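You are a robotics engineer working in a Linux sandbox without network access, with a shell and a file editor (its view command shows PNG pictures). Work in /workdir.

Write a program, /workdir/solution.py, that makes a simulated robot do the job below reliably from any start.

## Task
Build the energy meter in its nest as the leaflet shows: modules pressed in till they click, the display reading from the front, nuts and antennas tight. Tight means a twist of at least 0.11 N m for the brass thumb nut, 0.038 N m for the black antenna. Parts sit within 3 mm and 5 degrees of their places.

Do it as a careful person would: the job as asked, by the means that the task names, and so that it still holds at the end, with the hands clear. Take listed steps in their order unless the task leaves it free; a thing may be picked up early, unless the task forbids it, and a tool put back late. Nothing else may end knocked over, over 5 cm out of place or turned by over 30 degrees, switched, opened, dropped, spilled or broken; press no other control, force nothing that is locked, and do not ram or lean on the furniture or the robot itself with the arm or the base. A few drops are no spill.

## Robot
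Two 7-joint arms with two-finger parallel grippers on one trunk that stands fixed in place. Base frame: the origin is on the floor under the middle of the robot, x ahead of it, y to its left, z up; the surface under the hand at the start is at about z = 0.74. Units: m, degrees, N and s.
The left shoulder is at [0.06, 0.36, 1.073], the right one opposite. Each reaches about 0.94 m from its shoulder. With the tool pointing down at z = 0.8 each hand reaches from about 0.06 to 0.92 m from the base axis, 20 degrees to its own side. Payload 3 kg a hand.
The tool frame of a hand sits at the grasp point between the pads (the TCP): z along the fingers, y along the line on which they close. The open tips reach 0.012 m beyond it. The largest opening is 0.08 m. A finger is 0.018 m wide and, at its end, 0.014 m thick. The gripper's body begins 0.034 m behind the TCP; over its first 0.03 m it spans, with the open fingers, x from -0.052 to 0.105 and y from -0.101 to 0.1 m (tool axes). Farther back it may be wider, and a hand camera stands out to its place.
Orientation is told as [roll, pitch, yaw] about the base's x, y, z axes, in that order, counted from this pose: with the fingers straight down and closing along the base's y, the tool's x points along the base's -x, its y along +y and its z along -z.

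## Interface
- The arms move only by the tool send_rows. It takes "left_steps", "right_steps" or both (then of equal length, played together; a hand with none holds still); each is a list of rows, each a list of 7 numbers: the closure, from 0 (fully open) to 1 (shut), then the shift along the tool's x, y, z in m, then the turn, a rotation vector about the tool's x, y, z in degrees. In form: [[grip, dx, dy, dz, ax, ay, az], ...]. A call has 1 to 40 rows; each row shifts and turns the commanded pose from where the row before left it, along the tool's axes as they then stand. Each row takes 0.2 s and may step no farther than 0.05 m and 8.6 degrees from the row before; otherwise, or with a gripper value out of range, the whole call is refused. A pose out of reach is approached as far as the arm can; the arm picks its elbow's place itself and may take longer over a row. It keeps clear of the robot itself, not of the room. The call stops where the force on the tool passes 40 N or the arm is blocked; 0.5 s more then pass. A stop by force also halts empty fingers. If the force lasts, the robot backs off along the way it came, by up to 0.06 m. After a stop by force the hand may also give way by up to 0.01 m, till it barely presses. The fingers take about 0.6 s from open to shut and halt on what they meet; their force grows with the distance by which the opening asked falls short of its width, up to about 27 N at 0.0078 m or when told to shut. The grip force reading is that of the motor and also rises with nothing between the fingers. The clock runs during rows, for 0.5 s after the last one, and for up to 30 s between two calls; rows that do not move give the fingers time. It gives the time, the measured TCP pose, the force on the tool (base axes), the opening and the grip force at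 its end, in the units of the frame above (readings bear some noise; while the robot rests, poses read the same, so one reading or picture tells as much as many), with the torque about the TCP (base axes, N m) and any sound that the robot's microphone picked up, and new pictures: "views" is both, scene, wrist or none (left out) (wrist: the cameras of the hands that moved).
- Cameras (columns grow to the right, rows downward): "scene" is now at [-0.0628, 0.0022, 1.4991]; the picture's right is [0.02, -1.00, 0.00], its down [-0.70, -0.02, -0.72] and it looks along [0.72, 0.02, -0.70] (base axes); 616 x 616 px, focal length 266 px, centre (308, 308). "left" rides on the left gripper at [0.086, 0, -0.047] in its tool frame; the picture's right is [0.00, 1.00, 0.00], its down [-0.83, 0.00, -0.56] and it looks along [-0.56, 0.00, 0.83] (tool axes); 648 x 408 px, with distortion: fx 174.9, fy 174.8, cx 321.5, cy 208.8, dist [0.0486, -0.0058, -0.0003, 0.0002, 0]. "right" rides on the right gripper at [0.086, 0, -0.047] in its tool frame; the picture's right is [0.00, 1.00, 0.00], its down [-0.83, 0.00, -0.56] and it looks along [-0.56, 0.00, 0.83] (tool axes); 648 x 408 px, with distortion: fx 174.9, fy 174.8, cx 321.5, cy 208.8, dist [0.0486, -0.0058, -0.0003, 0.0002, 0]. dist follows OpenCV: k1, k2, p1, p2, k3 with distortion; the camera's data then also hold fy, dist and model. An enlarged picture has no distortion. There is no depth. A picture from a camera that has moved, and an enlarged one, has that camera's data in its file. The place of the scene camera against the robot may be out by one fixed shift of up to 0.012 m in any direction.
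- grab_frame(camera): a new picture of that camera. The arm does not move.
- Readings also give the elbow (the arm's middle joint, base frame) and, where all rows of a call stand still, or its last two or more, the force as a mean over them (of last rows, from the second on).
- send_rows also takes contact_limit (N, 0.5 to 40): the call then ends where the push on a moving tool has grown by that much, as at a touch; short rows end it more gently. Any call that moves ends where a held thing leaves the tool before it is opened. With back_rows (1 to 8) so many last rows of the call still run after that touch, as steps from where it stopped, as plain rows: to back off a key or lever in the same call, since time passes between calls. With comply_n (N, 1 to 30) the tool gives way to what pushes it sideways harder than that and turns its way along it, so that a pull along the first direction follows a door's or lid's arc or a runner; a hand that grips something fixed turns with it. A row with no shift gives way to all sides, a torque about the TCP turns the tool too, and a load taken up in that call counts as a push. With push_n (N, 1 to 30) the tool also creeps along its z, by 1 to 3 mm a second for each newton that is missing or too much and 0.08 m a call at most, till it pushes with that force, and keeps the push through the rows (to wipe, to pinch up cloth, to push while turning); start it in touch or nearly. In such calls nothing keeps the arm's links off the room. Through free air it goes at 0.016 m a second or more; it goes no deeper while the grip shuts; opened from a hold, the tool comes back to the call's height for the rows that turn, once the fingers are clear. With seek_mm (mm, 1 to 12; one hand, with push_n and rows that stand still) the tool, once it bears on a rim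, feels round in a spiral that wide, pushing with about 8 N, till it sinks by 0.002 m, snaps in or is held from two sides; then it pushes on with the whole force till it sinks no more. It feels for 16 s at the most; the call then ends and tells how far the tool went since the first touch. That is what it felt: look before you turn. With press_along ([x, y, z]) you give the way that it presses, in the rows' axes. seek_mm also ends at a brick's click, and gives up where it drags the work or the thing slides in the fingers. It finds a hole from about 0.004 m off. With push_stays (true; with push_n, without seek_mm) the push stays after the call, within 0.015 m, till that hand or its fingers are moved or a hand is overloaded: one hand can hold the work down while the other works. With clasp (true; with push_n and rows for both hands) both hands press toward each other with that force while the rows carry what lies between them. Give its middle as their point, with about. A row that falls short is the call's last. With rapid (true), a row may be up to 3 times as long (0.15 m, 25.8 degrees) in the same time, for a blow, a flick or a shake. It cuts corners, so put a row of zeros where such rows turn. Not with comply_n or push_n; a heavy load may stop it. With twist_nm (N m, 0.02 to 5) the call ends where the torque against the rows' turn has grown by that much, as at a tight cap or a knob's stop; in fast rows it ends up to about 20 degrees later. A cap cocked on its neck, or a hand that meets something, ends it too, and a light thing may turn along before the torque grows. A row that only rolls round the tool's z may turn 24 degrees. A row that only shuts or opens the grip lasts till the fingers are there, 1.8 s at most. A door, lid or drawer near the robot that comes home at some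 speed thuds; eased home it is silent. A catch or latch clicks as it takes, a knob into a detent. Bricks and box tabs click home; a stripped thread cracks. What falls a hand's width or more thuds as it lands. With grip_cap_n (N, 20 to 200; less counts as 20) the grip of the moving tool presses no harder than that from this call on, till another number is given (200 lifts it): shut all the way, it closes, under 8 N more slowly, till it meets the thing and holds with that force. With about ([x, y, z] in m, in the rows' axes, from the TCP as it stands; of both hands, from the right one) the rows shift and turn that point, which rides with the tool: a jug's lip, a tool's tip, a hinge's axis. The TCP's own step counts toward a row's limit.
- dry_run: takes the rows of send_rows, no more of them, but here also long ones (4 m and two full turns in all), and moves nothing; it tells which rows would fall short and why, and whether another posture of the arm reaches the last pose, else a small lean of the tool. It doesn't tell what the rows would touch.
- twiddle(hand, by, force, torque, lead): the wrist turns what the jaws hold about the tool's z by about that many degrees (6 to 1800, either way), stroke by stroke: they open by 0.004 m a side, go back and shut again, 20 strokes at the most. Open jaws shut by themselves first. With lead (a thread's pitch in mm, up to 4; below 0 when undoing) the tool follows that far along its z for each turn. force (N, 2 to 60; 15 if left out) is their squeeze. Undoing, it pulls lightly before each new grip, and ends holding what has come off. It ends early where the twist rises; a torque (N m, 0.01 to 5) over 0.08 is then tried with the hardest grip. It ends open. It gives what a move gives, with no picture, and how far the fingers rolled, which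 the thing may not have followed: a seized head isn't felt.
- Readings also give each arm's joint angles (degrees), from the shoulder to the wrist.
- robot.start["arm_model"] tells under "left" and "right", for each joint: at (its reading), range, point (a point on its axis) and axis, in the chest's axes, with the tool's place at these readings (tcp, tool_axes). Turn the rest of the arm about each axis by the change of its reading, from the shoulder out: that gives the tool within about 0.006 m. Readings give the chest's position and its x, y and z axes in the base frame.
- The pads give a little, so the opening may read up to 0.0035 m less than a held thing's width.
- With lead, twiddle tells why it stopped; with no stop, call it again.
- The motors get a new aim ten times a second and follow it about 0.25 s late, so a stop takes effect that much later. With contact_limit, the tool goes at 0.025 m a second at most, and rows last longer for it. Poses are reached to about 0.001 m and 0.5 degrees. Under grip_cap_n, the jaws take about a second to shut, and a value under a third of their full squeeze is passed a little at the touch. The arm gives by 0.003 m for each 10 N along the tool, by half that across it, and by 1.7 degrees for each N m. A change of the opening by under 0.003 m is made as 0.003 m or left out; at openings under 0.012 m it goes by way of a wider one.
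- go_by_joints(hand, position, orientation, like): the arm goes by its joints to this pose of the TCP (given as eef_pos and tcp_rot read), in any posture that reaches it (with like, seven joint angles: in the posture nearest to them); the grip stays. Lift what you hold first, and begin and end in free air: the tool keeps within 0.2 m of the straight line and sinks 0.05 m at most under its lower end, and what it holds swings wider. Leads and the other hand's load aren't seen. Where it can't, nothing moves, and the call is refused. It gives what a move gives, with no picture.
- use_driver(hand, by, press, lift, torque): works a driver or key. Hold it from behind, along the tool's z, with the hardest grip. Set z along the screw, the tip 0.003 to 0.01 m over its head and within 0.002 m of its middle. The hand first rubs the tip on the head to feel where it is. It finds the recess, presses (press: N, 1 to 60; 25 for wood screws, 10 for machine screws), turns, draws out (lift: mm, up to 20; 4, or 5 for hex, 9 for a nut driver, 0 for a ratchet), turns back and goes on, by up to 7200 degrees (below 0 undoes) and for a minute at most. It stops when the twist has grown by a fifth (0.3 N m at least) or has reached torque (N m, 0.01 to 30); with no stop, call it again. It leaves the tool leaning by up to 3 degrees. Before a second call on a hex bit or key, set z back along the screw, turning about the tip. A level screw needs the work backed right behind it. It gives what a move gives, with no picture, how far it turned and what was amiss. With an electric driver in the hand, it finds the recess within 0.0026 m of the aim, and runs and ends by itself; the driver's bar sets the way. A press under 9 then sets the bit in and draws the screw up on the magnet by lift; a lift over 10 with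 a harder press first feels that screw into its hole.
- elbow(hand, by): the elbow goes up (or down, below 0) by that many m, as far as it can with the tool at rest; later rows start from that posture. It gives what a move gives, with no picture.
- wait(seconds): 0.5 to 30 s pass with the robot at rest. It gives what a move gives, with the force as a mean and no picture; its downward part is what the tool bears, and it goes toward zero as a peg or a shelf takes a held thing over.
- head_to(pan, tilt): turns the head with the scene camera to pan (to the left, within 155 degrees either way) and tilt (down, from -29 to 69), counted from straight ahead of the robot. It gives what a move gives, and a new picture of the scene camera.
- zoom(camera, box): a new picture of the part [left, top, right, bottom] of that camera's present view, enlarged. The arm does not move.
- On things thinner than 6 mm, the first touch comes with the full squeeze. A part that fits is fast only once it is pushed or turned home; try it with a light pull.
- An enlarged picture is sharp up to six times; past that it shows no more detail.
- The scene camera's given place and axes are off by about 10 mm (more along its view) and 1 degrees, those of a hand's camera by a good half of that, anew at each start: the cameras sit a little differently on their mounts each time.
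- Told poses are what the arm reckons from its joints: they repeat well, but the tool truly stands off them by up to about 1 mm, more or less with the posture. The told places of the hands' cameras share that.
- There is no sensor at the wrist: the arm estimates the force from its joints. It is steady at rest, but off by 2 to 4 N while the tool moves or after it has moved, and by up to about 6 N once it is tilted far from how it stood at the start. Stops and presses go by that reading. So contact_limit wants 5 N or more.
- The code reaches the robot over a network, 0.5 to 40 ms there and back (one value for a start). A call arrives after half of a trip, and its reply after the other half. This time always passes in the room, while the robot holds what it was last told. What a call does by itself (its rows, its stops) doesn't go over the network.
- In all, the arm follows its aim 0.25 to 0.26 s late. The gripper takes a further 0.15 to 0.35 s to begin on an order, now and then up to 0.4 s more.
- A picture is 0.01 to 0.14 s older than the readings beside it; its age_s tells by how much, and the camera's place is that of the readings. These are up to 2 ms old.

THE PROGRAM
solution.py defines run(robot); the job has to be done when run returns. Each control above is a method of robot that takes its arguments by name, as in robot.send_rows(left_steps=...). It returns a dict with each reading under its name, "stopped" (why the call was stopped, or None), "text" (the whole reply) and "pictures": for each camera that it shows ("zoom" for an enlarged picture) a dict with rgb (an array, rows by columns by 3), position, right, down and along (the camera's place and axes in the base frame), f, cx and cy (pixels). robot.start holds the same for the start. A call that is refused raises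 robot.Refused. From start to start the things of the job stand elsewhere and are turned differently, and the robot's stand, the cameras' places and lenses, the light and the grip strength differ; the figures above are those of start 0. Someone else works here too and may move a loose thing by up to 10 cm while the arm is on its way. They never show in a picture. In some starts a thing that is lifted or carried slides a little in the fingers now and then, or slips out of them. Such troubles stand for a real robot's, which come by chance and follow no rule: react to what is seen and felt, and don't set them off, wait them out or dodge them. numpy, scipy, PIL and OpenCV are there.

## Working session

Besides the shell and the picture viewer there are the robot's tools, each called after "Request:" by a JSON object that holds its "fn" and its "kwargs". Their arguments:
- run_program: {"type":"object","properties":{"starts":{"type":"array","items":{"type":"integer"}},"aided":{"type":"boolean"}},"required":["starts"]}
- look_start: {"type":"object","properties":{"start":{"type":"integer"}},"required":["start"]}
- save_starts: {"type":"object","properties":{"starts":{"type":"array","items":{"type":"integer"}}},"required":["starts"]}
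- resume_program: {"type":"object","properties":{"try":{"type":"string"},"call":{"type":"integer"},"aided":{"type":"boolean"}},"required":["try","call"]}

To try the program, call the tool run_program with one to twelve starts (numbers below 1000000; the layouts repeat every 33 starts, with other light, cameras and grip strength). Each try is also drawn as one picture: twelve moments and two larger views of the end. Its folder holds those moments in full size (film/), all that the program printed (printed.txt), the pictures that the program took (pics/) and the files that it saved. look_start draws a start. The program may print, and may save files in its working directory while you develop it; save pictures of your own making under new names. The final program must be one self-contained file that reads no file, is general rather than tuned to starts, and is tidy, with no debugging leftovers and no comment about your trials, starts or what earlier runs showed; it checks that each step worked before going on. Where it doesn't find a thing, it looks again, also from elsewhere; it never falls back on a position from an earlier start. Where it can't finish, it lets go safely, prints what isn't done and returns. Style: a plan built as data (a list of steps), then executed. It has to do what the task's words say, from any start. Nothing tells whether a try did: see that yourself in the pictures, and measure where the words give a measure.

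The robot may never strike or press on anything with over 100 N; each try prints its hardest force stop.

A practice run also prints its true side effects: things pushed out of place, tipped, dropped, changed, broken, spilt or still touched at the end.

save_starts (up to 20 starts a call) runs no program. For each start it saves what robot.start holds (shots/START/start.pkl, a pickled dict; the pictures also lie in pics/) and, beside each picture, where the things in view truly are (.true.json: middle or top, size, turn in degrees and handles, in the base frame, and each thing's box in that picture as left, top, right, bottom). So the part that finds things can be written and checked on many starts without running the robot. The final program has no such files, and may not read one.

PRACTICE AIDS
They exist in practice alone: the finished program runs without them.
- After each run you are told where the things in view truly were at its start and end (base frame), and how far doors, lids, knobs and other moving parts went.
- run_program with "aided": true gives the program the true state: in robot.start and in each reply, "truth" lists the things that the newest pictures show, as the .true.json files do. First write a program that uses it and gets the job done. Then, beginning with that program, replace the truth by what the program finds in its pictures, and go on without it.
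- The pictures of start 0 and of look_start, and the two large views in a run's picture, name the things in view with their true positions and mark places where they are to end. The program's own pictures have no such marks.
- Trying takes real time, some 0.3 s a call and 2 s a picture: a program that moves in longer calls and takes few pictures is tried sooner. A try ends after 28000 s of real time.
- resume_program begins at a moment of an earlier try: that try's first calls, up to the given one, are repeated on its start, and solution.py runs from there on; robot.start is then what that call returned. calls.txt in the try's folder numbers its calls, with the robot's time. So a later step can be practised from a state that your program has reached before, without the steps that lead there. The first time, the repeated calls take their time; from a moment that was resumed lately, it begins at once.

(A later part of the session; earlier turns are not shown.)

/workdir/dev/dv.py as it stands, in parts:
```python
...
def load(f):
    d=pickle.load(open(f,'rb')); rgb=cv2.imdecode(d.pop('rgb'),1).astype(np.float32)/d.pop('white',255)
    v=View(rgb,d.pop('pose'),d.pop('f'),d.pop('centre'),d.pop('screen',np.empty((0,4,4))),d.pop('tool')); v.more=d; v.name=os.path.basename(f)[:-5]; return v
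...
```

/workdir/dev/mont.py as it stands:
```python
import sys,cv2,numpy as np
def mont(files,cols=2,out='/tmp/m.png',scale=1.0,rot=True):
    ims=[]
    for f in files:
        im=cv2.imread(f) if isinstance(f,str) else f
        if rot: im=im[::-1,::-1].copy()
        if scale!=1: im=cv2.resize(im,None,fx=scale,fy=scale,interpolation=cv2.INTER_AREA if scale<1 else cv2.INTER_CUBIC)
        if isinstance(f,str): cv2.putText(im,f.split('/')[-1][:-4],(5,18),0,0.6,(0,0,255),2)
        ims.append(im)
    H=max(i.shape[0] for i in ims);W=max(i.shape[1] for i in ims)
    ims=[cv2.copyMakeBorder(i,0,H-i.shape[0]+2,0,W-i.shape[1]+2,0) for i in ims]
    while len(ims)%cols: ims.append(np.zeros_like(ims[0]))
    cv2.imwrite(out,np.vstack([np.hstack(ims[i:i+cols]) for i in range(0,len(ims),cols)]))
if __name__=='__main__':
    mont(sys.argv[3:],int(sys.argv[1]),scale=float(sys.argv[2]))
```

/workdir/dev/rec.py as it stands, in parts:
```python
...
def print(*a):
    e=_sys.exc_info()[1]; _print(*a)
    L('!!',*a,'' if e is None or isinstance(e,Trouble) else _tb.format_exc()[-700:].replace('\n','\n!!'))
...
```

```bash
cd /workdir/dev; cat src/80_job.py; cat rec.py d_all.py d_mix.py d_res.py all.sh res.sh build.sh st.py
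```

```text
# ---------------------------------------------------------------- the job

@dataclass
class Step:
    """What is done with a part: its place in the nest's frame, how far above that it first meets the meter, and its thread."""
    action: str
    kind: Kind = None
    at: tuple = None
    entry: float = 0.0
    torque: float = 0.0
    lead: float = 0.0
    turns: float = 0.0

    def __str__(self):
        return f"{self.action.replace('_', ' ')} {self.kind.name if self.kind else ''}".strip()


PLAN = [
    Step("take_bearings"),
    Step("survey"),
    Step("set_aside", ANTENNA),
    Step("lay", POWER, (0, 0, 6.4), 52.2),
    Step("press", SUPPLY, (-54, 0, 14.4), 4.5),
    *(Step("press", TRANSFORMER, (x, 0, 15.9), 4.5) for x in (-22, 2, 26)),
    *(Step("lay", SPACER, (*stud, 18.4), 50.6) for stud in STUDS),
    Step("lay", LOGIC, (0, 0, 32), 26.6),
    Step("press", DISPLAY, (-48, 0, 38.5), 4.5),
    Step("press", RADIO, (22, 0, 38.2), 4.5),
    Step("lay", COVER, (-15, 0, 50), 25),
    *(Step("screw", NUT, (*stud, 56.5), 7, 0.11, 0.8, 6) for stud in STUDS),
    *(Step("screw", ANTENNA, (*post, 74), 5.5, 0.038, 0.7, 3) for post in POSTS),
]
STAGES = spots((-205, -265, -325), np.arange(-240, 241, 60), 0)
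ASIDE = spots(np.arange(-350, -159, 20), np.arange(-460, 461, 20), 0)
HOVER = 40.0
TRIES = 10


class Job(Workplace):
    """Carries out the steps of the plan."""

    def strain_over(self, places):
        """How hard it is for the better arm to take something that stands at each of the places."""
        return np.min([arm.strain(np.array([tool_pose(place + 30 * UP) for place in places])) for arm in self.arms], axis=0)

    def stages(self, part):
        """Free places on the front of the table, first those that are near, easy to reach and have room round them."""
        places = apply(self.bench, STAGES)
        room = free_room(places, self.obstacles(part)[2:])
        cost = np.linalg.norm(places - part.pose[:3, 3], axis=1) - 4 * room + 1000 * np.maximum(self.strain_over(places) - 0.8, 0)
        free = (room > part.kind.radius + (5 if part.kind.flat else 25)) & (STAGES[:, 0] - part.kind.radius > TABLE_EDGE)
        return [places[i] for i in np.argsort(cost) if free[i]]

    def choose(self, kind):
        """The loose part of a kind that stands most in the way, unless it is harder to get at than another."""
        if self.missing(kind):
            self.search(kind)
        parts = [part for part in self.loose if part.kind is kind]
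        if not parts:
            raise Trouble(f"no {kind.name} is to be seen")
        return min(parts, key=lambda part: (part.setbacks, np.linalg.norm(part.pose[:3, 3] - self.nest[:3, 3])))

    def fetch(self, part, target, fitting):
        """Take a part so that it can be put at the target, if need be by setting it down and taking it anew."""
        for _ in range(9):
            self.inspect(part)
            move = self.next_move(part, target, fitting)
            if move and self.reach_for(part, move):
                self.take(part, move)
                if move.last:
                    return
                self.set_down(move.goal)
        raise Trouble(f"the {part.kind.name} does not come to lie right")

    def next_move(self, part, target, fitting):
        """The next move of a part toward the target; None where another part had to be put out of the way first."""
        def plan(*but):
            return plan_move(self.arms, part.kind, part.pose, target, fitting, stages, self.obstacles(part, *but))

        def distance(other):
            return min(np.linalg.norm((other.pose - pose)[:3, 3]) for pose in (part.pose, target)) - other.kind.radius

        stages = self.stages(part)[:6]
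        if (move := plan()).cost < np.inf:
            return move
        part.setbacks += 1
        for other in sorted((other for other in self.loose if not other.setbacks), key=distance)[:3]:
            if distance(other) < 110 and plan(other).cost < np.inf:
                return self.put_aside(other)
        if move := plan_rough_move(self.arms, part.kind, part.pose, stages, self.obstacles(part)):
            return move
        self.forgive()
        raise Trouble(f"no hand gets at the {part.kind.name}")

    def reach_for(self, part, move):
        """Bring the open fingers over a part; whether it lies the way round that the move was planned for."""
        arm, guise = move.arm, part.belief.argmax()
        arm.opening = min(move.width + 2 * ROOM, FULL_GAP)
        for pose in (move.goal, part.pose):
            self.way(arm, pose @ move.grasp)
        self.travel(arm, raised(part.pose @ move.grasp, HOVER))
        arm.settle()
        self.look_again(arm, part)
        return part.belief.argmax() == guise

    def take(self, part, move):
        arm, tool = move.arm, part.pose @ move.grasp
        arm.go(raised(tool, HOVER - 3))
        touched = arm.feel(tool, 9)
        if arm.pose[2, 3] - tool[2, 3] > (2 if touched else 4):
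            arm.shunned.append(tool)
            raise Trouble(f"the fingers do not get down to the {part.kind.name}")
        if touched:
            arm.go(raised(arm.pose, 0.8))
        arm.settle()
        move.grasp = move.grasp @ shift(*apply(inv(tool), arm.pose[:3, 3]) * [1, 0, 1])
        arm.grip(0, rows=3)
        self.held, self.move = part, move
        if not self.holds():
            arm.shunned.append(tool)
            raise Trouble(f"the fingers missed the {part.kind.name}")
        arm.go(raised(arm.aim, 25), step=10)
        if not move.rough and not -4 < arm.gap - move.width < 1.5:
            move.rough = True
            raise Trouble(f"the {part.kind.name} sits askew in the fingers")

    def holds(self):
        return self.move.arm.gap > 3

    def check_grip(self):
        if not self.holds():
            raise Trouble(f"the {self.held.kind.name} has slipped from the fingers")

    def check_hold(self):
        """Find how the held part sits in the fingers; the picture that shows it."""
        arm, part = self.move.arm, self.held
        self.check_grip()
        view = self.picture(arm, corners(arm.pose @ inv(self.move.grasp) @ box(*(np.abs(part.kind.hull).max(0) + 7))))
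        fit = held_pose(part.look, view, view.tool @ inv(self.move.grasp))
        if fit.share < 0.25:
            self.move.rough = True
            raise Trouble(f"the {part.kind.name} sits askew in the fingers")
        self.move.grasp = inv(fit.pose) @ view.tool
        return view

    def release(self):
        arm, part = self.move.arm, self.held
        part.pose = arm.pose @ inv(self.move.grasp)
        self.held = None
        arm.grip(min(max(self.move.width, arm.gap) + 2 * ROOM, FULL_GAP), rows=3)
        arm.go(raised(arm.aim, 25), step=10)

    def set_down(self, goal):
        move = self.move
        self.travel(move.arm, raised(goal @ move.grasp, 20))
        move.arm.settle()
        if not move.rough:
            self.check_hold()
        move.arm.feel(raised(goal @ move.grasp, -3 if move.rough else -0.8), 6, step=2)
        self.check_grip()
        self.release()

    def put_back(self):
        """Lay the held part on a stage, the way up that it lay when it was taken, or else back where it lay."""
        part, move = self.held, self.move
        goals = np.array([resting(part.kind, spin @ squared(part.kind, part.pose), floor) @ inv(squared(part.kind, part.pose)) @ part.pose
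                          for floor in self.stages(part) for spin in SPINS[::2]] + [part.pose])
        costs = hand_costs([move.arm], goals @ move.grasp, np.full(len(goals), move.width + 2 * ROOM), self.obstacles())[0]
        costs[-1] = 99
        self.set_down(goals[np.argmin(costs + np.arange(len(goals)) / 120)])

    def set_aside(self, step):
        """Stand the antennas well away from everything else, for near the nest they block the hands."""
        while np.linalg.norm((part := self.choose(step.kind)).pose[:3, 3] - self.nest[:3, 3]) < 150:
            self.put_aside(part)

    def put_aside(self, part):
        """Bring a part to a free place that is within reach, and far from the stages and from parts of other kinds."""
        places, room = apply(self.bench, ASIDE), max(part.kind.radius + 6, 45)
        others = np.concatenate([[self.bench @ box((-330, 0), 150, 40)], *(other.solid for other in self.loose if other.kind is not part.kind)])
        cost = (900 * np.maximum(self.strain_over(places + 40 * UP) - 0.72, 0) - free_room(places, others) - 0.3 * np.abs(ASIDE[:, 1])
                + 40 * np.maximum(room - np.minimum(free_room(places, self.obstacles(part)[2:]), ASIDE[:, 0] - TABLE_EDGE), 0))
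        self.fetch(part, resting(part.kind, turn("z", heading(part.pose)), places[cost.argmin()]), False)
        self.set_down(self.move.goal)

    def approaches(self, step):
        """Fetch a part and, a few times over, hold it just above its place; each time, the tool's pose at which it is home."""
        base = Part(NEST, self.nest)
        if step.action == "press" or step.kind is ANTENNA:
            base = [part for part in self.fitted if part.kind in (POWER, LOGIC)][-1]
        self.fetch(self.choose(step.kind), self.nest @ shift(*step.at), True)
        for _ in range(3):
            home = self.align(step, base)
            yield home
            self.move.arm.go(raised(home, step.entry + 5), step=10)
        raise Trouble(f"the {step.kind.name} does not go into its place")

    def align(self, step, base):
        """Bring the held part over its place on the base, by pictures of both; the tool's pose at which it is home."""
        move, arm, pose, views = self.move, self.move.arm, base.pose, []
        place, whole = inv(base.pose) @ move.goal, box(97, 34, (0, 57 * (base.kind is NEST)))

        def noted(view):
            view.screen = np.concatenate([view.screen, view.tool @ inv(move.grasp) @ step.kind.solid])
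            return view

        if step.kind.flat:
            self.travel(arm, shift(*self.bench[:3, :3] @ (-110, 0, step.entry + 20)) @ move.goal @ move.grasp)
            arm.settle()
            self.check_hold()
            views.append(noted(self.picture(arm, corners(pose @ whole))))
        for _ in range(3):
            self.travel(arm, raised(pose @ place @ move.grasp, step.entry + 6))
            arm.settle()
            seen = [noted(self.check_hold())] + (views or [noted(self.picture(arm, corners(pose @ whole)))])
            pose = fit_pose(seen, seen_edges(base.kind.edges), base.pose, [1.5, 1.5, 1, 0.1, 0.1, 0.5], (2.5, 1.5, 1, 0.6, 0.4)).pose
            home = pose @ place @ move.grasp
            if angle(home[:3, 2], -UP) > 4 or step.kind.round and np.linalg.norm((home - pose @ place)[:2, 3]) > 2:
                raise Trouble(f"the {step.kind.name} has turned in the fingers")
            if apart(arm.pose, raised(home, step.entry + 6))[0] < 3:
                break
        arm.go(raised(home, step.entry + 4))
        arm.settle()
        return home

    def over(self, home):
        """How far the working hand is above the pose at which its part is home."""
        return self.move.arm.pose[2, 3] - home[2, 3]

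    def count_in(self, part):
        part.pose = self.move.goal
        self.loose.remove(part)
        self.fitted.append(part)

    def check_place(self, part):
        """See that a part lies in its place: from where the hand is, and failing that from other sides."""
        arm, part.pose = self.move.arm, self.move.goal
        arm.settle()
        for yaw in (None, 0, 120):
            if yaw is not None:
                arm = self.visit(self.handiest(part.pose[:3, 3]), part.pose[:3, 3], 130 + part.kind.radius, yaw, 28, part)
            fit = refine(part.look, self.close_up(arm, part), part.pose)
            if fit.share > SEEN / 2 and (max(apart(fit.pose, part.pose)) < 3.5 or not part.kind.flat):
                return
        raise Trouble(f"the {part.kind.name} is not seen in its place")

    def lay(self, step):
        """Lower a part over the studs till it rests on what is under it."""
        for attempt, home in enumerate(self.approaches(step)):
            arm, part = self.move.arm, self.held
            if self.thread(step, home, attempt > 0):
                for _ in range(4):
                    arm.feel(raised(arm.aim, home[2, 3] - 1 - arm.aim[2, 3]), 10)
                    arm.settle()
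                    self.check_grip()
                    if self.over(home) < 2.5:
                        self.release()
                        self.check_place(part)
                        return self.count_in(part)

    def thread(self, step, home, seek):
        """Bring the held part down over the tips of the studs; whether it went on without catching on one."""
        arm, grasp = self.move.arm, self.move.grasp
        arm.feel(raised(home, step.entry - 5), 10, step=1.5)
        arm.settle()
        if step.kind.flat:
            self.check_hold()
        elif seek and self.over(home) > step.entry - 3:
            arm.push(10, seek_mm=3)
        return self.over(home) < step.entry - 3 and apart(grasp, self.move.grasp)[1] < 2

    def press(self, step):
        """Press a module into its socket till it clicks: in the fingers, and failing that with their tips."""
        for home in self.approaches(step):
            arm, part = self.move.arm, self.held
            arm.clicked = False
            arm.feel(home, 7, step=1)
            arm.push(28, seek_mm=3)
            self.check_grip()
            if arm.clicked or self.over(home) < 2:
                self.release()
                if not arm.clicked:
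                    self.press_top(arm, part)
                return self.count_in(part)

    def press_top(self, arm, part):
        top = raised(part.pose, part.kind.hull[:, 2].max() + TIP)[:3, 3]
        touching = tool_pose(top, tool_angles(arm.aim)[0])
        arm.opening = 2
        arm.go(raised(touching, 8), step=4)
        arm.feel(raised(touching, -3), 7, step=1.5)
        arm.push(32)
        arm.go(raised(arm.aim, 25), step=10)
        if not arm.clicked:
            raise Trouble(f"the {part.kind.name} does not click")

    def screw(self, step):
        """Set a nut or an antenna on its thread and turn it till it is tight."""
        for home in self.approaches(step):
            arm, part = self.move.arm, self.held
            arm.feel(home, 5, step=1)
            arm.push(8, seek_mm=2)
            self.check_grip()
            if self.over(home) < step.entry - 0.6:
                self.held, part.pose = None, arm.pose @ inv(self.move.grasp)
                rolled = self.tighten(step, part, home)
                if rolled > 0.6 * 360 * step.turns:
                    arm.rise(25)
                    return self.count_in(part)
                arm.twist(-rolled - 720, 1.4 * step.torque, -step.lead)
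                arm.grip(0, rows=3)
                self.held = part

    def tighten(self, step, part, home):
        """Turn a part till it has stood up to its torque twice running; how far the fingers rolled."""
        arm = self.move.arm
        start, rolled, stops = arm.pose[:3, 3], 0, 0
        for _ in range(10):
            seated = stops or rolled > 360 * (step.turns + 1)
            turned, tight = arm.twist(300 if seated else 900, (1.2 if seated else 1.4) * step.torque, step.lead)
            if arm.gap < self.move.width:
                self.lose(part, start)
                raise Trouble(f"the {part.kind.name} has fallen off its thread")
            rolled, stops = rolled + turned, stops + 1 if tight else 0
            if stops == 2:
                return rolled
            height = max(start[2] - step.lead * rolled / 360, home[2, 3])
            arm.play(arm.path([tool_pose((*start[:2], height), tool_angles(arm.aim)[0])], 10))
        raise Failure(f"the {step.kind.name} does not get tight")

    def recover(self):
        """Lift the hands clear, and lay down what is still held."""
        for arm in self.arms:
            if not arm.parked:
                arm.settle()
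                if self.held and arm is self.move.arm and not self.holds():
                    self.lose(self.held, arm.pose[:3, 3])
                arm.rise(np.clip(TABLE_HEIGHT + 120 - arm.aim[2, 3], 5, 60))
        if self.held:
            self.put_back()

    def forgive(self):
        for arm in self.arms:
            arm.shunned.clear()

    def carry_out(self, step):
        """Do a step, and after trouble try it again; whether it got done."""
        self.forgive()
        for self.attempt in range(TRIES):
            try:
                if self.attempt:
                    self.recover()
                getattr(self, step.action)(*[step] * bool(step.kind))
                return True
            except Exception as trouble:
                print(f"{step}: {trouble}")
                if isinstance(trouble, Failure):
                    break
        return False

    def withdraw(self):
        """Leave the work with empty hands."""
        for attempt in range(0 if self.bench is None else 3):
            try:
                if attempt or self.held:
                    self.recover()
                return self.park()
            except Exception as trouble:
                print(f"withdraw: {trouble}")


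def run(robot):
    job = Job(robot)
    undone = list(itertools.dropwhile(job.carry_out, PLAN))
    job.withdraw()
    print("Not done: " + ", ".join(map(str, undone)) if undone else "The meter is built.")


# ---- dev recorder
import pickle as _pk, sys as _sys, time as _time, traceback as _tb, os as _os, functools as _ft
np.set_printoptions(precision=2,suppress=True,linewidth=200)
_log=open('log.txt','w',buffering=1); _t0=_time.time(); _R=[None]
_print=print
def L(*a): _print('%4d %4.0fs'%(_R[0].n if _R[0] else 0,_time.time()-_t0),*a,file=_log)
def D(T): return f'{T[:3,3].round(1)} y{heading(T):.1f} t{angle(T[:3,2],UP):.1f}'
def DT(T): return f'{T[:3,3].round(1)} {tool_angles(T).round(1)}'
_LIMIT=@END@; _ts=[_time.time()]
class _Out(BaseException): pass
class Rec:
    def __init__(s,robot):
        s._r=robot; s.start=robot.start; s.Refused=robot.Refused; s.n=0; s.f=open('calls.pkl','wb'); s.k=0; _R[0]=s
        _pk.dump(('start',{},s._slim(robot.start)),s.f)
    def _slim(s,r):
        r=dict(r); r['pictures']={k:{a:b for a,b in p.items() if a!='rgb'} for k,p in (r.get('pictures') or {}).items()}; return r
    def __getattr__(s,name):
        def call(**kw):
            s.n+=1
            if _time.time()>_LIMIT or _time.time()-_ts[0]>1100: L('!! TIME'); raise _Out()
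            r=getattr(s._r,name)(**kw); _pk.dump((name,kw,s._slim(r)),s.f); s.f.flush()
            h=kw.get('hand') or ('left' if 'left_steps' in kw else 'right' if 'right_steps' in kw else None)
            odd=[l for l in r['text'].split('\n') if l and not l.startswith(('clock','left_','right_','left joints','right joints','chest','head pan','truth'))]
            opts={k:v for k,v in kw.items() if not k.endswith('_steps')}
            if name=='dry_run':
                if 'short' in r['text']: L('   . dry',r['text'][:230])
            elif name=='elbow': L('   . elbow',h,r[h+'_joint angles'])
            elif name!='zoom' and h and (odd or opts and opts!={'contact_limit':9} or r['stopped']):
                L('   .',name,opts,np.array(r[h+'_eef_pos'])*1000,'F',r[h+'_contact_force'],'gap %.1f'%(r[h+'_finger_gap']*1000),'|'.join(odd).replace('the force on the tool changed by as much as was asked','touch').split('; the commanded')[0][:500])
            elif name=='wait' and odd: L('   . wait','|'.join(odd)[:300])
            return r
        return call
def keep(name,view,**more):
    d={k:v for k,v in vars(view).items() if k in ('pose','f','centre','screen','tool')}
    d['rgb']=cv2.imencode('.jpg',np.clip(view.rgb*200,0,255).round().astype(np.uint8),[1,97,cv2.IMWRITE_JPEG_SAMPLING_FACTOR,0x111111])[1]; d['white']=200; d.update(more); _pk.dump(d,open(name+'.view','wb'))
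def _nm(v):
    if not hasattr(v,'name'): v.name='v%04d'%_R[0].n; _R[0].k+=1; v.name+='' if not _os.path.exists(v.name+'.view') else '_%d'%_R[0].k; keep(v.name,v)
    return v.name
_fits=open('fits.pkl','wb')
def _rec(tag,kind,views,pose,**more):
    _pk.dump(dict(tag=tag,kind=kind,views=[_nm(v) for v in views],pose=pose,n=_R[0].n,screens=[v.screen.astype('f4') for v in views],**more),_fits); _fits.flush()
def _wrap(owner,name,after):
    f=owner[name] if isinstance(owner,dict) else getattr(owner,name)
    @_ft.wraps(f)
    def g(*a,**k):
        t=_time.time(); r=f(*a,**k); after(r,_time.time()-t,*a,**k); return r
    if isinstance(owner,dict): owner[name]=g
    else: setattr(owner,name,g)
_G=globals(); _KINDS={k:v for k,v in _G.items() if isinstance(v,Kind)}; _KINDS['PLATED']=MARKED[TRANSFORMER]
_se=seen_edges
def seen_edges(edges):
    f=_se(edges); f.kind=([n for n,k in _KINDS.items() if k.edges is edges]+['BENCH'])[0]; return f
def _kn(kind): return [n for n,k in _KINDS.items() if k is kind][0]
def _fp(r,t,views,edges_in,prior,*a,**k):
    who=_sys._getframe(2).f_code.co_name
    if who in ('locate','refine','fitted','<genexpr>'): return
    kind=getattr(edges_in,'kind',None); ax=k.get('axes',a[2] if len(a)>2 else np.eye(4))
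    L('  fit',who,kind,'%.2f'%r.share,D(r.pose),'moved',(r.pose-prior)[:3,3]@ax[:3,:3],rotvec(r.pose@inv(prior))@ax[:3,:3]); _rec(who,kind,views,r.pose,prior=prior,share=r.share)
_wrap(_G,'fit_pose',_fp)
_wrap(_G,'locate',lambda r,t,kind,view,ground,place,reach: (L('  locate',kind.name,'%.2f'%r.share,D(r.pose),'off',r.pose[:3,3]-place),_rec('locate',_kn(kind),[view],r.pose,place=place,bench=ground.bench,share=r.share)))
_wrap(_G,'refine',lambda r,t,kind,view,pose: (L('  '+_sys._getframe(2).f_code.co_name[:8].replace('look_aga','refine'),kind.name,'%.2f'%r.share,D(r.pose),'moved',(r.pose-pose)[:3,3]),_rec('refine',_kn(kind),[view],r.pose,prior=pose,share=r.share)))
_wrap(_G,'detect',lambda r,t,kind,view,ground,*a: (L('  detect',kind.name,'%.0fs'%t,' '.join('%.2f'%f.share for f in r[:STOCK[kind]+2])),[_rec('detect',_kn(kind),[view],f.pose,bench=ground.bench,share=f.share) for f in r[:STOCK[kind]]]))
_wrap(_G,'plan_move',lambda m,t,*a: L('  plan %.0fs'%t,m.arm.name,DT(a[2]@m.grasp),'>',DT(m.goal@m.grasp),'w',m.width,'last',m.last,'cost %.1f'%m.cost))
_wrap(Part,'read_mark',lambda r,t,p,view: p.kind.mark is not None and L('  mark',[np.round(mark_match(p.kind,view,p.frame@g),2).tolist() for g in p.kind.guises],p.belief))
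class _P(_pk.Pickler):
    def persistent_id(s,o): return _kn(o) if isinstance(o,Kind) else 'robot' if isinstance(o,Rec) else None
class _U(_pk.Unpickler):
    def persistent_load(s,i): return _R[0] if i=='robot' else _KINDS[i]
    def find_class(s,m,n): return _G[n] if n in ('Job','Arm','Camera','Part','Move') else super().find_class(m,n)
def _plain(o):
    if isinstance(o,(Job,Arm,Camera,Part,Move)): return o
def snap(job,tag):
    import types
    mod=_sys.modules.setdefault(__name__,types.ModuleType(__name__))
    for n in ('Job','Arm','Camera','Part','Move'): setattr(mod,n,_G[n])
    for c in [job.head]+[a.camera for a in job.arms]: c.lens={k:v for k,v in c.lens.items() if k!='rgb'}
    for a in job.arms: a.reply=_R[0]._slim(a.reply)
    with open(f'state_{tag}.pkl','wb') as f: _P(f).dump((_R[0].n,job))
    L('SNAP',tag,'call',_R[0].n,'rss',__import__('resource').getrusage(0).ru_maxrss//1024,'cpu %.0f'%_time.process_time())
def unsnap(path):
    n,job=_U(open(path,'rb')).load(); _R[0].n=n
    for p in job.loose+job.fitted: p.setbacks=0
    for a in job.arms: a.read(_R[0].start); a.aim=a.pose.copy(); a.shunned=[]; a.straighten()
    return job

_wrap(_G,'held_pose',lambda r,t,kind,v,q: (L('  hold',kind.name,'%.2f'%r.share,D(r.pose),'moved',(r.pose-q)[:3,3]@v.tool[:3,:3],rotvec(r.pose@inv(q))@v.tool[:3,:3]),_rec('hold',_kn(kind),[v],r.pose,prior=q,share=r.share)))
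_wrap(Job,'find_mat',lambda r,t,*a: L('  mat',D(r)))
_wrap(Job,'find_nest',lambda r,t,*a: L('  nest',D(r[1]),'%.2f'%heading(r[1]),'tool',DT(r[0])))
_wrap(Job,'true_up',lambda r,t,*a: L('  trued',D(r),'%.2f'%heading(r)))
_wrap(_G,'least_squares',lambda r,t,*a,**k: L('  lsq',r.x,r.fun[3:]))
_wrap(Job,'align',lambda h,t,job,*a: (setattr(job,'home',h),L('  home',DT(h))))
_wrap(Arm,'push',lambda r,t,arm,*a,**k: L('  pushed',arm.pose[:3,3],arm.force,arm.clicked))
def print(*a):
    e=_sys.exc_info()[1]; _print(*a)
    L('!!',*a,'' if e is None or isinstance(e,Trouble) else _tb.format_exc()[-700:].replace('\n','\n!!'))
def steps(job,i0,i1):
    for i,step in list(enumerate(PLAN))[i0:i1]:
        snap(job,i); L('STEP',i,step); _ts[0]=_time.time()
        if not job.carry_out(step): L('!! GAVE UP',i); return False
    snap(job,min(i1,len(PLAN))); return True
def run(robot):
    job=Job(Rec(robot))
    try: L('RESULT',steps(job,0,@J@)); job.withdraw()
    except _Out: pass
def tr(job,part):
    arm=job.move.arm; arm.settle(); job.close_up(arm,part); r=arm.robot.wait(seconds=0.5); p=part.pose[:3,3]/1000
    return [(x['centre'],x['yaw'],x['tilt']) for x in r.get('truth') or [] if np.linalg.norm(np.array(x['centre'])-p)<0.012]
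def probe(job,step,part,home,ladder):
    arm=job.move.arm; start=arm.pose[:3,3]; rolled=0; L('  EXP start',step,job.over(home),tr(job,part))
    def once(by,tq):
        nonlocal rolled
        _ts[0]=_time.time(); t,tight=arm.twist(by,tq,step.lead); rolled+=t; heard=arm.reply.get('heard')
        arm.go(tool_pose((*start[:2],max(start[2]-step.lead*rolled/360,home[2,3]-1)),tool_angles(arm.aim)[0]))
        L('  EXP',tq,t,tight,rolled,heard,tr(job,part)); return tight and t<60,heard
    for _ in range(9):
        if once(800,ladder[0])[0] or rolled>3500: break
    for tq in ladder:
        if 'crack' in str(once(200,tq)[1]): break
def experiment(job):
    if not steps(job,0,3): return
    if not job.carry_out(Step('lay',LOGIC,(0,0,6.4),52.2)): return
    snap(job,'a'); keep_=Job.tighten
    Job.tighten=lambda j,s,p,h: probe(j,s,p,h,[0.053,0.053,0.07,0.09,0.12,0.16,0.22,0.3,0.45] if s.kind is ANTENNA else [0.154,0.154,0.2,0.25,0.3,0.4,0.5,0.7])
    _ts[0]=_time.time(); job.carry_out(Step('screw',ANTENNA,(78,18,47.4),6.5,0.038,0.7)); snap(job,'b')
    _ts[0]=_time.time(); job.carry_out(PLAN[16]); snap(job,'c')
    Job.tighten=keep_
    _ts[0]=_time.time(); job.carry_out(Step('screw',ANTENNA,(78,-18,47.4),6.5,0.038,0.7))
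def run(robot):
    job=Job(Rec(robot))
    try:
        if np.allclose(robot.start['left_eef_pos'],[0.6337,0.217,1.0838],atol=0.002): experiment(job)
        else: L('RESULT',steps(job,0,@J@))
        job.withdraw()
    except _Out: pass
def run(robot):
    robot=Rec(robot); job=unsnap('/workdir/runs/@RUN@/state_@I@.pkl')
    try: L('RESULT',steps(job,@I@,@J@)); job.withdraw()
    except _Out: pass
#!/bin/bash
# all.sh J MIN [driver]: whole tries up to step J that end MIN minutes from now
cd /workdir/dev; sed "s/@J@/$1/" ${3:-d_all.py} > /tmp/drv.py; MIN=$2 ./build.sh /tmp/drv.py; python3 smoke.py 2>&1 | grep -v '^!!\| !! \|smoke' | tail -5; date
#!/bin/bash
# res.sh RUN I J [driver]: build a program that resumes at step I of RUN and stops before J
cd /workdir/dev; sed "s/@RUN@/$1/; s/@I@/$2/g; s/@J@/$3/" ${4:-d_res.py} > /tmp/drv.py; ./build.sh /tmp/drv.py; grep "SNAP $2 " ../runs/$1/log.txt
#!/bin/bash
# usage: build.sh [driver.py]  -> /workdir/solution.py and dev/lib.py
cd /workdir/dev; cat src/*.py > lib.py
if [ -n "$1" ]; then cat lib.py rec.py "$1" | sed "s/@END@/$(( $(date +%s) + 60*${MIN:-80} ))/" > ../solution.py; else cp lib.py ../solution.py; fi
python3 -m py_compile ../solution.py && rm -rf ../__pycache__
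"""load a snapped job offline: from st import *; job=state('020_start6',3)"""
import pickle,lib,numpy as np
from lib import *
np.set_printoptions(precision=2,suppress=True,linewidth=200)
KINDS={k:v for k,v in vars(lib).items() if isinstance(v,Kind)}; KINDS['PLATED']=MARKED[TRANSFORMER]
class U(pickle.Unpickler):
    def persistent_load(s,i): return None if i=='robot' else KINDS[i]
    def find_class(s,m,n): return getattr(lib,n) if n in ('Job','Arm','Camera','Part','Move') else super().find_class(m,n)
def state(run,i):
    job=U(open(f'/workdir/runs/{run}/state_{i}.pkl','rb')).load()[1]
    for a in job.arms: a.shunned=[]
    for p in job.loose: p.setbacks=0
    return job
def D(T): return f'{T[:3,3].round(1)} y{heading(T):.1f} t{angle(T[:3,2],UP):.1f}'
def DT(T): return f'{T[:3,3].round(1)} {tool_angles(T).round(1)}'
def why(job,tool,width,but=None):
    ob=job.obstacles(but)
    for name,sol in (('fingers',fingers(width+2*ROOM)),('hand',HAND)):
        c=[clearance((tool@sol)[None],o[None])[0] for o in ob]; i=int(np.argmin(c))
        print('   ',name,'%.1f'%c[i],'ob',i,ob[i][:3,3].round(0),np.linalg.norm(ob[i][:3,:3],axis=0).round(1),end='')
    print('  strain',[round(float(a.strain(tool[None])[0]),2) for a in job.arms])
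```

```bash
cd /workdir/dev; ls ../runs | tail -20; for r in 022_start8 022_start2; do grep SNAP ../runs/$r/log.txt; done; cat p; cat smoke.py; cat lay.py; ./p lay.py | head -60
```

```text
020_start0
020_start1
020_start2
020_start3
020_start4
020_start6
021_start1
021_start2
021_start3
021_start4
021_start6
021_start7
022_start0
022_start1
022_start2
022_start4
022_start5
022_start6
022_start7
022_start8
   0    0s SNAP 0 call 0 rss 104 cpu 1
  41   78s SNAP 1 call 41 rss 473 cpu 7
  49  279s SNAP 2 call 49 rss 473 cpu 56
  87  419s SNAP 3 call 87 rss 473 cpu 58
 118  519s SNAP 4 call 118 rss 729 cpu 65
 148  615s SNAP 5 call 148 rss 729 cpu 67
 275  934s SNAP 6 call 275 rss 729 cpu 94
 364 1146s SNAP 7 call 364 rss 729 cpu 109
 436 1333s SNAP 8 call 436 rss 729 cpu 121
 490 1440s SNAP 9 call 490 rss 729 cpu 124
 517 1491s SNAP 10 call 517 rss 729 cpu 126
 586 1613s SNAP 11 call 586 rss 729 cpu 131
 648 1750s SNAP 12 call 648 rss 729 cpu 135
 705 1872s SNAP 13 call 705 rss 729 cpu 146
 730 1967s SNAP 14 call 730 rss 729 cpu 149
 753 2076s SNAP 15 call 753 rss 729 cpu 150
 783 2159s SNAP 16 call 783 rss 729 cpu 154
   0    0s SNAP 0 call 0 rss 103 cpu 1
  41   84s SNAP 1 call 41 rss 490 cpu 7
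  49  291s SNAP 2 call 49 rss 490 cpu 63
  87  423s SNAP 3 call 87 rss 490 cpu 64
 116  513s SNAP 4 call 116 rss 729 cpu 72
 140  607s SNAP 5 call 140 rss 729 cpu 73
 209  815s SNAP 6 call 209 rss 729 cpu 85
 293 1023s SNAP 7 call 293 rss 729 cpu 99
 374 1234s SNAP 8 call 374 rss 729 cpu 107
#!/bin/bash
cd /workdir/dev; PYTHONPATH=$PYTHONPATH:/workdir/dev exec python3 "$@"
# replays the recorded replies of a run against solution.py as far as the calls go alike (crash test only)
import pickle,runpy,os,sys,glob,numpy as np
os.makedirs('/tmp/smoke',exist_ok=True); os.chdir('/tmp/smoke')
st=pickle.load(open('/workdir/shots/0/start.pkl','rb'))
class R:
    start=st
    class Refused(Exception): pass
    def __getattr__(s,n):
        def f(**k): raise s.Refused('smoke '+n)
        return f
runpy.run_path('/workdir/solution.py')['run'](R())
print(open('log.txt').read()[-1500:] if os.path.exists('log.txt') else '')
import json,numpy as np,pickle
def layout(n):
    t=json.load(open(f'/workdir/shots/{n}/pics/000_scene.true.json'))
    t=t if isinstance(t,list) else t.get('things',t)
    return t
def nest_of(truth):
    nuts=[t['centre'] for t in truth if 'nut' in t['name'] and t['yaw']==-90]
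    first=[t['centre'] for t in truth if 'nut' in t['name']]
    k=[i for i,c in enumerate(first) if c in nuts][0]
    return np.array([first[k][0]*1000+85,first[k][1]*1000+52*k+155,757]).round()
if __name__=='__main__':
  for n in range(20):
    t=layout(n)
    try: c=nest_of(t)
    except Exception as e: print(n,'?',len(t)); c=np.array([645,-10,757])
    s=f'{n} nest {c[0]:.0f},{c[1]:.0f}: '
    for a in t:
        p=np.array(a['centre'])*1000-[c[0],c[1],0]; nm=a['name'].split(); k={'spacer':'S','transformer':'T','nut':'N','cover':'C'}.get(nm[-1],nm[0][:3])
        if a['yaw']==-90 and a['tilt']==0: continue
        s+=f"{k}({p[0]:.0f},{p[1]:.0f},{p[2]-740:.0f}"+(f" y{a['yaw']:.0f}" if k not in 'SN' or a['tilt'] else '')+(f" t{a['tilt']}" if a['tilt'] else '')+') '
    print(s)
0 nest 645,-10: pur(-46,222,20 y33 t4) C(-140,10,13 y59 t3) S(-172,-201,12) S(190,-275,12) S(29,-342,20) S(69,-321,20) T(136,44,15 y16 t90) T(-100,-365,9 y-119 t180) T(-10,-276,15 y115 t90) dis(29,-166,14 y-54) 
1 nest 645,140: gre(-146,35,14 y-142 t4) pur(-76,252,19 y-27 t5) C(-199,-139,9 y99) S(155,-36,12) S(29,-310,20) S(-197,-250,12) S(-8,-197,20) T(126,-73,15 y-98 t90) T(109,-306,15 y-105 t90) T(210,-288,7 y61 t90) dis(33,-173,14 y81) N(-98,-192,14) 
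2 nest 695,-10: pur(-91,255,14 y-32) C(-151,52,13 y46 t3) S(-266,-248,12) S(21,-291,20) S(-41,-166,20) S(167,-281,12) T(-45,-298,15 y-56 t90) T(-73,-365,7 y-49 t90) T(-11,-343,15 y-96 t90) bro(52,-247,14 y115) 
3 nest 645,90: gre(91,281,25 y-93) C(-130,117,13 y139 t4) S(190,-291,12) S(-249,-285,12) S(172,-334,12) S(5,-348,20) T(-51,-223,15 y104 t90) T(-11,-304,15 y-177 t90) T(137,-286,15 y10 t90) bro(46,-269,14 y162) 
4 nest 645,90: gre(-41,169,22 y-2 t11) pur(-62,248,20 y1 t11) C(-175,66,13 y-172 t4) S(-19,-340,20) S(161,-188,12) S(193,-254,12) S(171,-303,12) bla(81,-174,16 y176) T(89,-323,15 y-107 t90) T(-33,-179,15 y61 t90) T(232,-253,7 y-9 t90) 
5 nest 645,40: C(-176,199,13 y38 t3) S(115,-84,20) S(92,-254,20) S(96,-211,20) S(5,-278,20) bla(103,-146,16 y9) T(152,-83,11 y0 t104) T(227,-269,7 y85 t90) T(155,-167,7 y172 t90) 
6 nest 695,40: gre(-122,266,16 y47) pur(90,241,23 y-115) C(-132,-17,13 y113 t3) S(-190,-163,12) S(-257,-312,12) S(151,-7,12) S(172,-303,12) T(102,-130,15 y166 t90) T(6,-231,15 y1 t90) T(132,-85,15 y17 t90) bro(48,-243,14 y-52) N(-65,-213,14) 
7 nest 645,140: gre(45,251,25 y94 t7) pur(-113,285,14 y-54) C(-198,10,9 y107) S(168,-361,12) S(-228,-245,12) S(-229,-163,12) S(136,-344,20) T(-109,-357,13 y-90 t110) T(113,-126,15 y-105 t90) T(205,-254,7 y60 t90) N(-71,-210,14) 
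8 nest 645,40: pur(-3,290,21 y93 t7) S(47,-317,20) S(-14,-368,12) S(134,-311,20) S(124,-362,6 y179 t90) T(-48,-288,15 y126 t90) T(-195,-317,7 y75 t90) T(161,-127,9 y-31 t180) N(-77,-137,14) 
9 nest 645,40: gre(69,246,25 y54) pur(-107,260,14 y-84) C(-140,24,13 y83 t4) S(258,-230,12) S(118,-362,6 y-1 t90) S(222,-326,12) S(119,-274,20) T(216,-209,7 y-154 t90) T(-150,-284,7 y-32 t90) T(33,-294,15 y114 t90) N(-102,-148,14) 
10 nest 645,40: C(-155,25,13 y-57 t3) S(21,-338,20) S(-110,-342,20) S(-42,-330,20) S(-66,-360,12) T(259,-300,7 y45 t90) T(155,5,10 y35 t90) T(160,-47,9 y-4) dis(21,-190,14 y35) 
11 nest 645,-10: gre(85,203,25 y82) pur(-168,32,6 y-87) C(-135,222,13 y-171 t4) S(132,-115,20) S(154,97,12) S(209,-253,12) S(116,-330,20) bla(107,-176,16 y104) T(-130,-162,11 y167 t95) T(113,-67,15 y-56 t90) T(38,-360,12 y-90 t106) 
12 nest 695,-10: pur(-154,270,11 y-111 t5) C(-133,116,13 y3 t4) S(-183,-323,12) S(98,-81,20) S(160,-137,12) S(87,-296,20) T(-7,-246,15 y-136 t90) T(243,-306,7 y-21 t90) T(135,-314,15 y7 t90) bro(47,-244,14 y16) 
13 nest 695,-60: gre(44,250,25 y-154) pur(-135,238,12 y94 t10) C(-158,15,13 y152 t4) S(20,-333,20) S(-263,-251,12) S(110,-362,6 y0 t90) S(126,-311,20) T(105,-83,15 y-77 t90) T(243,-217,7 y43 t90) T(153,-254,10 y-14 t62) bro(25,-246,14 y85) 
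14 nest 695,90: gre(41,281,23 y-128 t6) pur(-128,-16,13 y95 t11) C(-260,99,9 y147) S(-163,-208,12) S(16,-310,20) S(-54,-368,12) S(88,-234,20) T(157,-56,7 y-59 t90) T(118,-201,15 y153 t90) T(104,-122,15 y93 t90) dis(17,-170,14 y-2) bro(21,-251,14 y85) 
15 nest 695,-10: pur(-47,259,21 y19 t5) C(-197,60,9 y97) S(118,-334,20) S(125,-61,20) S(-205,-318,12) S(49,-362,12) T(38,-312,15 y28 t90) T(-201,-203,7 y150 t90) T(176,-269,7 y-28 t90) dis(18,-166,14 y75) 
16 nest 645,40: pur(-151,51,12 y0 t4) C(-218,218,9 y65) S(180,-272,12) S(72,-252,20) S(153,-112,6 y88 t90) S(129,-340,20) T(-7,-365,7 y-171 t90) T(-202,-169,7 y173 t90) T(53,-327,15 y-169 t90) dis(18,-173,14 y112) N(-103,-200,14) 
17 nest 645,40: C(-152,273,13 y1 t4) S(20,-322,20) S(154,-110,6 y-97 t90) S(-275,-243,12) S(-247,-184,12) T(247,-242,7 y-142 t90) T(-11,-171,15 y136 t90) T(129,-268,15 y175 t90) N(-73,-270,14) 
18 nest 695,90: gre(93,246,25 y-92) C(-137,193,13 y179 t4) S(110,70,20) S(200,-308,12) S(-5,-230,20) S(210,-245,12) T(156,-227,9 y-1) T(-28,-337,15 y-171 t90) T(-156,-182,7 y39 t90) N(-69,-271,14) 
19 nest 645,-10: C(-103,255,17 y-104) S(115,-130,20) S(94,-240,20) S(219,-223,12) S(128,-213,20) T(-150,-180,7 y-148 t90) T(146,-296,13 y0 t78) T(-24,-369,7 y-168 t90) N(-71,-142,14) 
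```

```bash
cd /workdir/dev; grep -H "left the tool" ../runs/*/log.txt | grep -v '!!' | cut -c1-220; for r in 022_start0 022_start1 022_start5; do echo; echo $r; grep -i -A12 "side effect" ../runs/$r/printed.txt | head -20; done; ls ../runs/022_start0 | head -30
```

```text
../runs/018_start0/log.txt: 656 2143s    . send_rows {} [ 586.6 -211.7  850. ] F [-0.7, -1.9, -0.6] gap 0.0 stopped in row 15 (right hand): the held thing left the tool
../runs/018_start0/log.txt:<run_path>.Trouble: the right arm was stopped: stopped in row 15 (right hand): the held thing left the tool; the commanded pose is now the measured one
../runs/022_start5/log.txt: 474 1428s    . send_rows {} [625.5 -36.6 855.1] F [1.0, 0.6, -0.7] gap 0.0 heard: thud|stopped in row 13 (right hand): the held thing left the tool
../runs/022_start8/log.txt: 204  771s    . send_rows {} [426.4 149.9 782.1] F [-1.8, 2.0, 0.6] gap 0.0 stopped in row 17 (right hand): the held thing left the tool
../runs/022_start8/log.txt: 332 1061s    . send_rows {} [527.6  64.2 833.1] F [-1.0, -0.9, 1.2] gap 0.0 stopped in row 11 (right hand): the held thing left the tool

022_start0

022_start1

022_start5
calls.pkl
calls.txt
film
film.png
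fits.pkl
log.txt
pics
printed.txt
solution.py
state_0.pkl
state_1.pkl
state_2.pkl
state_3.pkl
state_a.pkl
state_b.pkl
state_c.pkl
v0007.view
v0007_2.view
v0015.view
v0015_4.view
v0021.view
v0024.view
v0027.view
v0030.view
v0035.view
v0038.view
v0041.view
v0049.view
v0052.view
v0055.view
```

```bash
cd /workdir/dev; cat ov.py dv.py t_truth.py ed.py lg; python3 - <<'E'
import pickle
for n in range(20):
    s=pickle.load(open(f'/workdir/shots/{n}/start.pkl','rb')); print(n,s['left_eef_pos'],end='; ')
E
```

```text
"""ov.py RUN COLS SIZE sel...   sel: call numbers a-b, tag or KIND names (all must match); 'raw' = no dots, 'wide' = whole picture"""
from dv import *
def fits(run):
    f=open(f'/workdir/runs/{run}/fits.pkl','rb'); out=[]
    while True:
        try: out.append(pickle.load(f))
        except (EOFError,pickle.UnpicklingError): return out
def views(run,r):
    vs=[load(f'/workdir/runs/{run}/{n}.view') for n in r['views']]
    for v,s in zip(vs,r['screens']): v.screen=s.astype(float)
    return vs
def tile(v,k,pose,size,label,raw=False,margin=1.25):
    p=v.aimed_at(pose[:3,3],k.radius*margin,k.radius*margin*2/size); return upright(v,bgr(p) if raw else drawn(p,k,pose),label)
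if __name__=='__main__':
    sel=sys.argv[4:]; ims=[]; size=int(sys.argv[3])
    for run in sys.argv[1].split(','):
      for r in fits(run):
        rng=[s for s in sel if s[0].isdigit()]; tags=[s for s in sel if s.islower() and s not in('raw','wide','last')]; kinds=[s for s in sel if s.isupper()]
        if rng and not any(int(s.split('-')[0])<=r['n']<=int(s.split('-')[-1]) for s in rng): continue
        if tags and r['tag'] not in tags or kinds and r['kind'] not in kinds or r['kind'] in (None,'BENCH'): continue
        for v in views(run,r)[-1 if 'last' in sel else 0:]:
            k=getattr(lib,r['kind']); lab=f"{r['n']} {r['tag'][:6]} {r['share']:.2f}"
            ims.append(cv2.resize(upright(v,bgr(v) if 'raw' in sel else drawn(v,k,r['pose']),lab),None,fx=size/v.rgb.shape[1],fy=size/v.rgb.shape[1]) if 'wide' in sel else tile(v,k,r['pose'],size,lab,'raw' in sel))
    mont(ims,int(sys.argv[2]),rot=False); print(len(ims))
import pickle,sys,cv2,numpy as np,glob,os
sys.path.insert(0,'/workdir/dev')
from mont import mont
import lib
from lib import *
lib.PLATED=MARKED[TRANSFORMER]
np.set_printoptions(precision=2,suppress=True,linewidth=160)
def load(f):
    d=pickle.load(open(f,'rb')); rgb=cv2.imdecode(d.pop('rgb'),1).astype(np.float32)/d.pop('white',255)
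    v=View(rgb,d.pop('pose'),d.pop('f'),d.pop('centre'),d.pop('screen',np.empty((0,4,4))),d.pop('tool')); v.more=d; v.name=os.path.basename(f)[:-5]; return v
def bgr(v,up=1):
    im=np.ascontiguousarray(np.clip(v.rgb*255,0,255).astype(np.uint8)[...,::-1])
    return cv2.resize(im,None,fx=up,fy=up,interpolation=cv2.INTER_CUBIC) if up!=1 else im
def upright(v,im,label=None):
    if v.tool is not None: im=im[::-1,::-1].copy()
    cv2.putText(im,label or getattr(v,'name',''),(5,18),0,0.6,(0,0,255),2); return im
def dots(v,im,pts,col=(0,255,255),up=1,r=1):
    for p in v.pixels(np.asarray(pts)[:,:3]): cv2.circle(im,tuple(int(round(c*16)) for c in (p+.5)*up-.5),int(r*16),col,-1,cv2.LINE_AA,4)
    return im
def show(vs,cols=2,scale=1.0,out='/tmp/m.png'):
    mont([upright(v,bgr(v)) for v in vs],cols,out,scale,False)
def drawn(v,kind,pose,im=None,col=(0,255,255),up=1):
    if im is None: im=bgr(v,up)
    e=placed(pose,(kind.edges if hasattr(kind,'edges') else kind)(apply(inv(pose),v.eye))); return dots(v,im,e[v.shows(e[:,:3])],col,up)
def desc(T):
    return f'{T[:3,3].round(1)} yaw {heading(T):.1f} tilt {angle(T[:3,2],UP):.1f}'
if __name__=='__main__':
    show([load(f) for f in sys.argv[3:]],int(sys.argv[1]),float(sys.argv[2]))
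import pickle,sys
def calls(run):
    f=open(f'/workdir/runs/{run}/calls.pkl','rb'); C=[]
    while True:
        try: C.append(pickle.load(f))
        except Exception: return C
if __name__=='__main__':
    C=calls(sys.argv[1]); last=None
    for i in range(int(sys.argv[3]),int(sys.argv[4])):
        for x in C[i][2].get('truth') or []:
            s=(x['centre'],x['yaw'],x['tilt'])
            if sys.argv[2] in x['name'] and s!=last: print(i,C[i][0],x['name'],*s); last=s
def sub(f,a,b):
    import glob
    f=glob.glob('/workdir/dev/src/'+f+'*')[0] if f[0].isdigit() else '/workdir/dev/'+f
    s=open(f).read(); assert s.count(a)==1,(f,s.count(a),a); open(f,'w').write(s.replace(a,b))
#!/bin/bash
# lg RUN [N] [grep -v pattern]
grep -v "${3:-  mark\|refine\|elbow}" /workdir/runs/$1/log.txt | grep -v '^    \|^  File' | cut -c1-330 | tail -${2:-40}
0 [0.6337, 0.217, 1.0838]; 1 [0.573, 0.2665, 1.0215]; 2 [0.6663, 0.1604, 0.9939]; 3 [0.5159, 0.2024, 1.0058]; 4 [0.6534, 0.1611, 1.0924]; 5 [0.5992, 0.2106, 1.0485]; 6 [0.602, 0.1874, 1.0278]; 7 [0.4847, 0.2525, 1.0788]; 8 [0.4778, 0.0849, 1.0603]; 9 [0.5661, 0.2012, 1.0654]; 10 [0.5723, 0.1833, 1.023]; 11 [0.5516, 0.1627, 1.0421]; 12 [0.5715, 0.1259, 1.0097]; 13 [0.4815, 0.0575, 1.0299]; 14 [0.5508, 0.2697, 1.0926]; 15 [0.5257, 0.1451, 1.0743]; 16 [0.627, 0.1709, 1.0365]; 17 [0.6403, 0.2524, 1.0401]; 18 [0.5977, 0.2405, 0.9872]; 19 [0.4078, 0.0486, 1.0842]; 
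```

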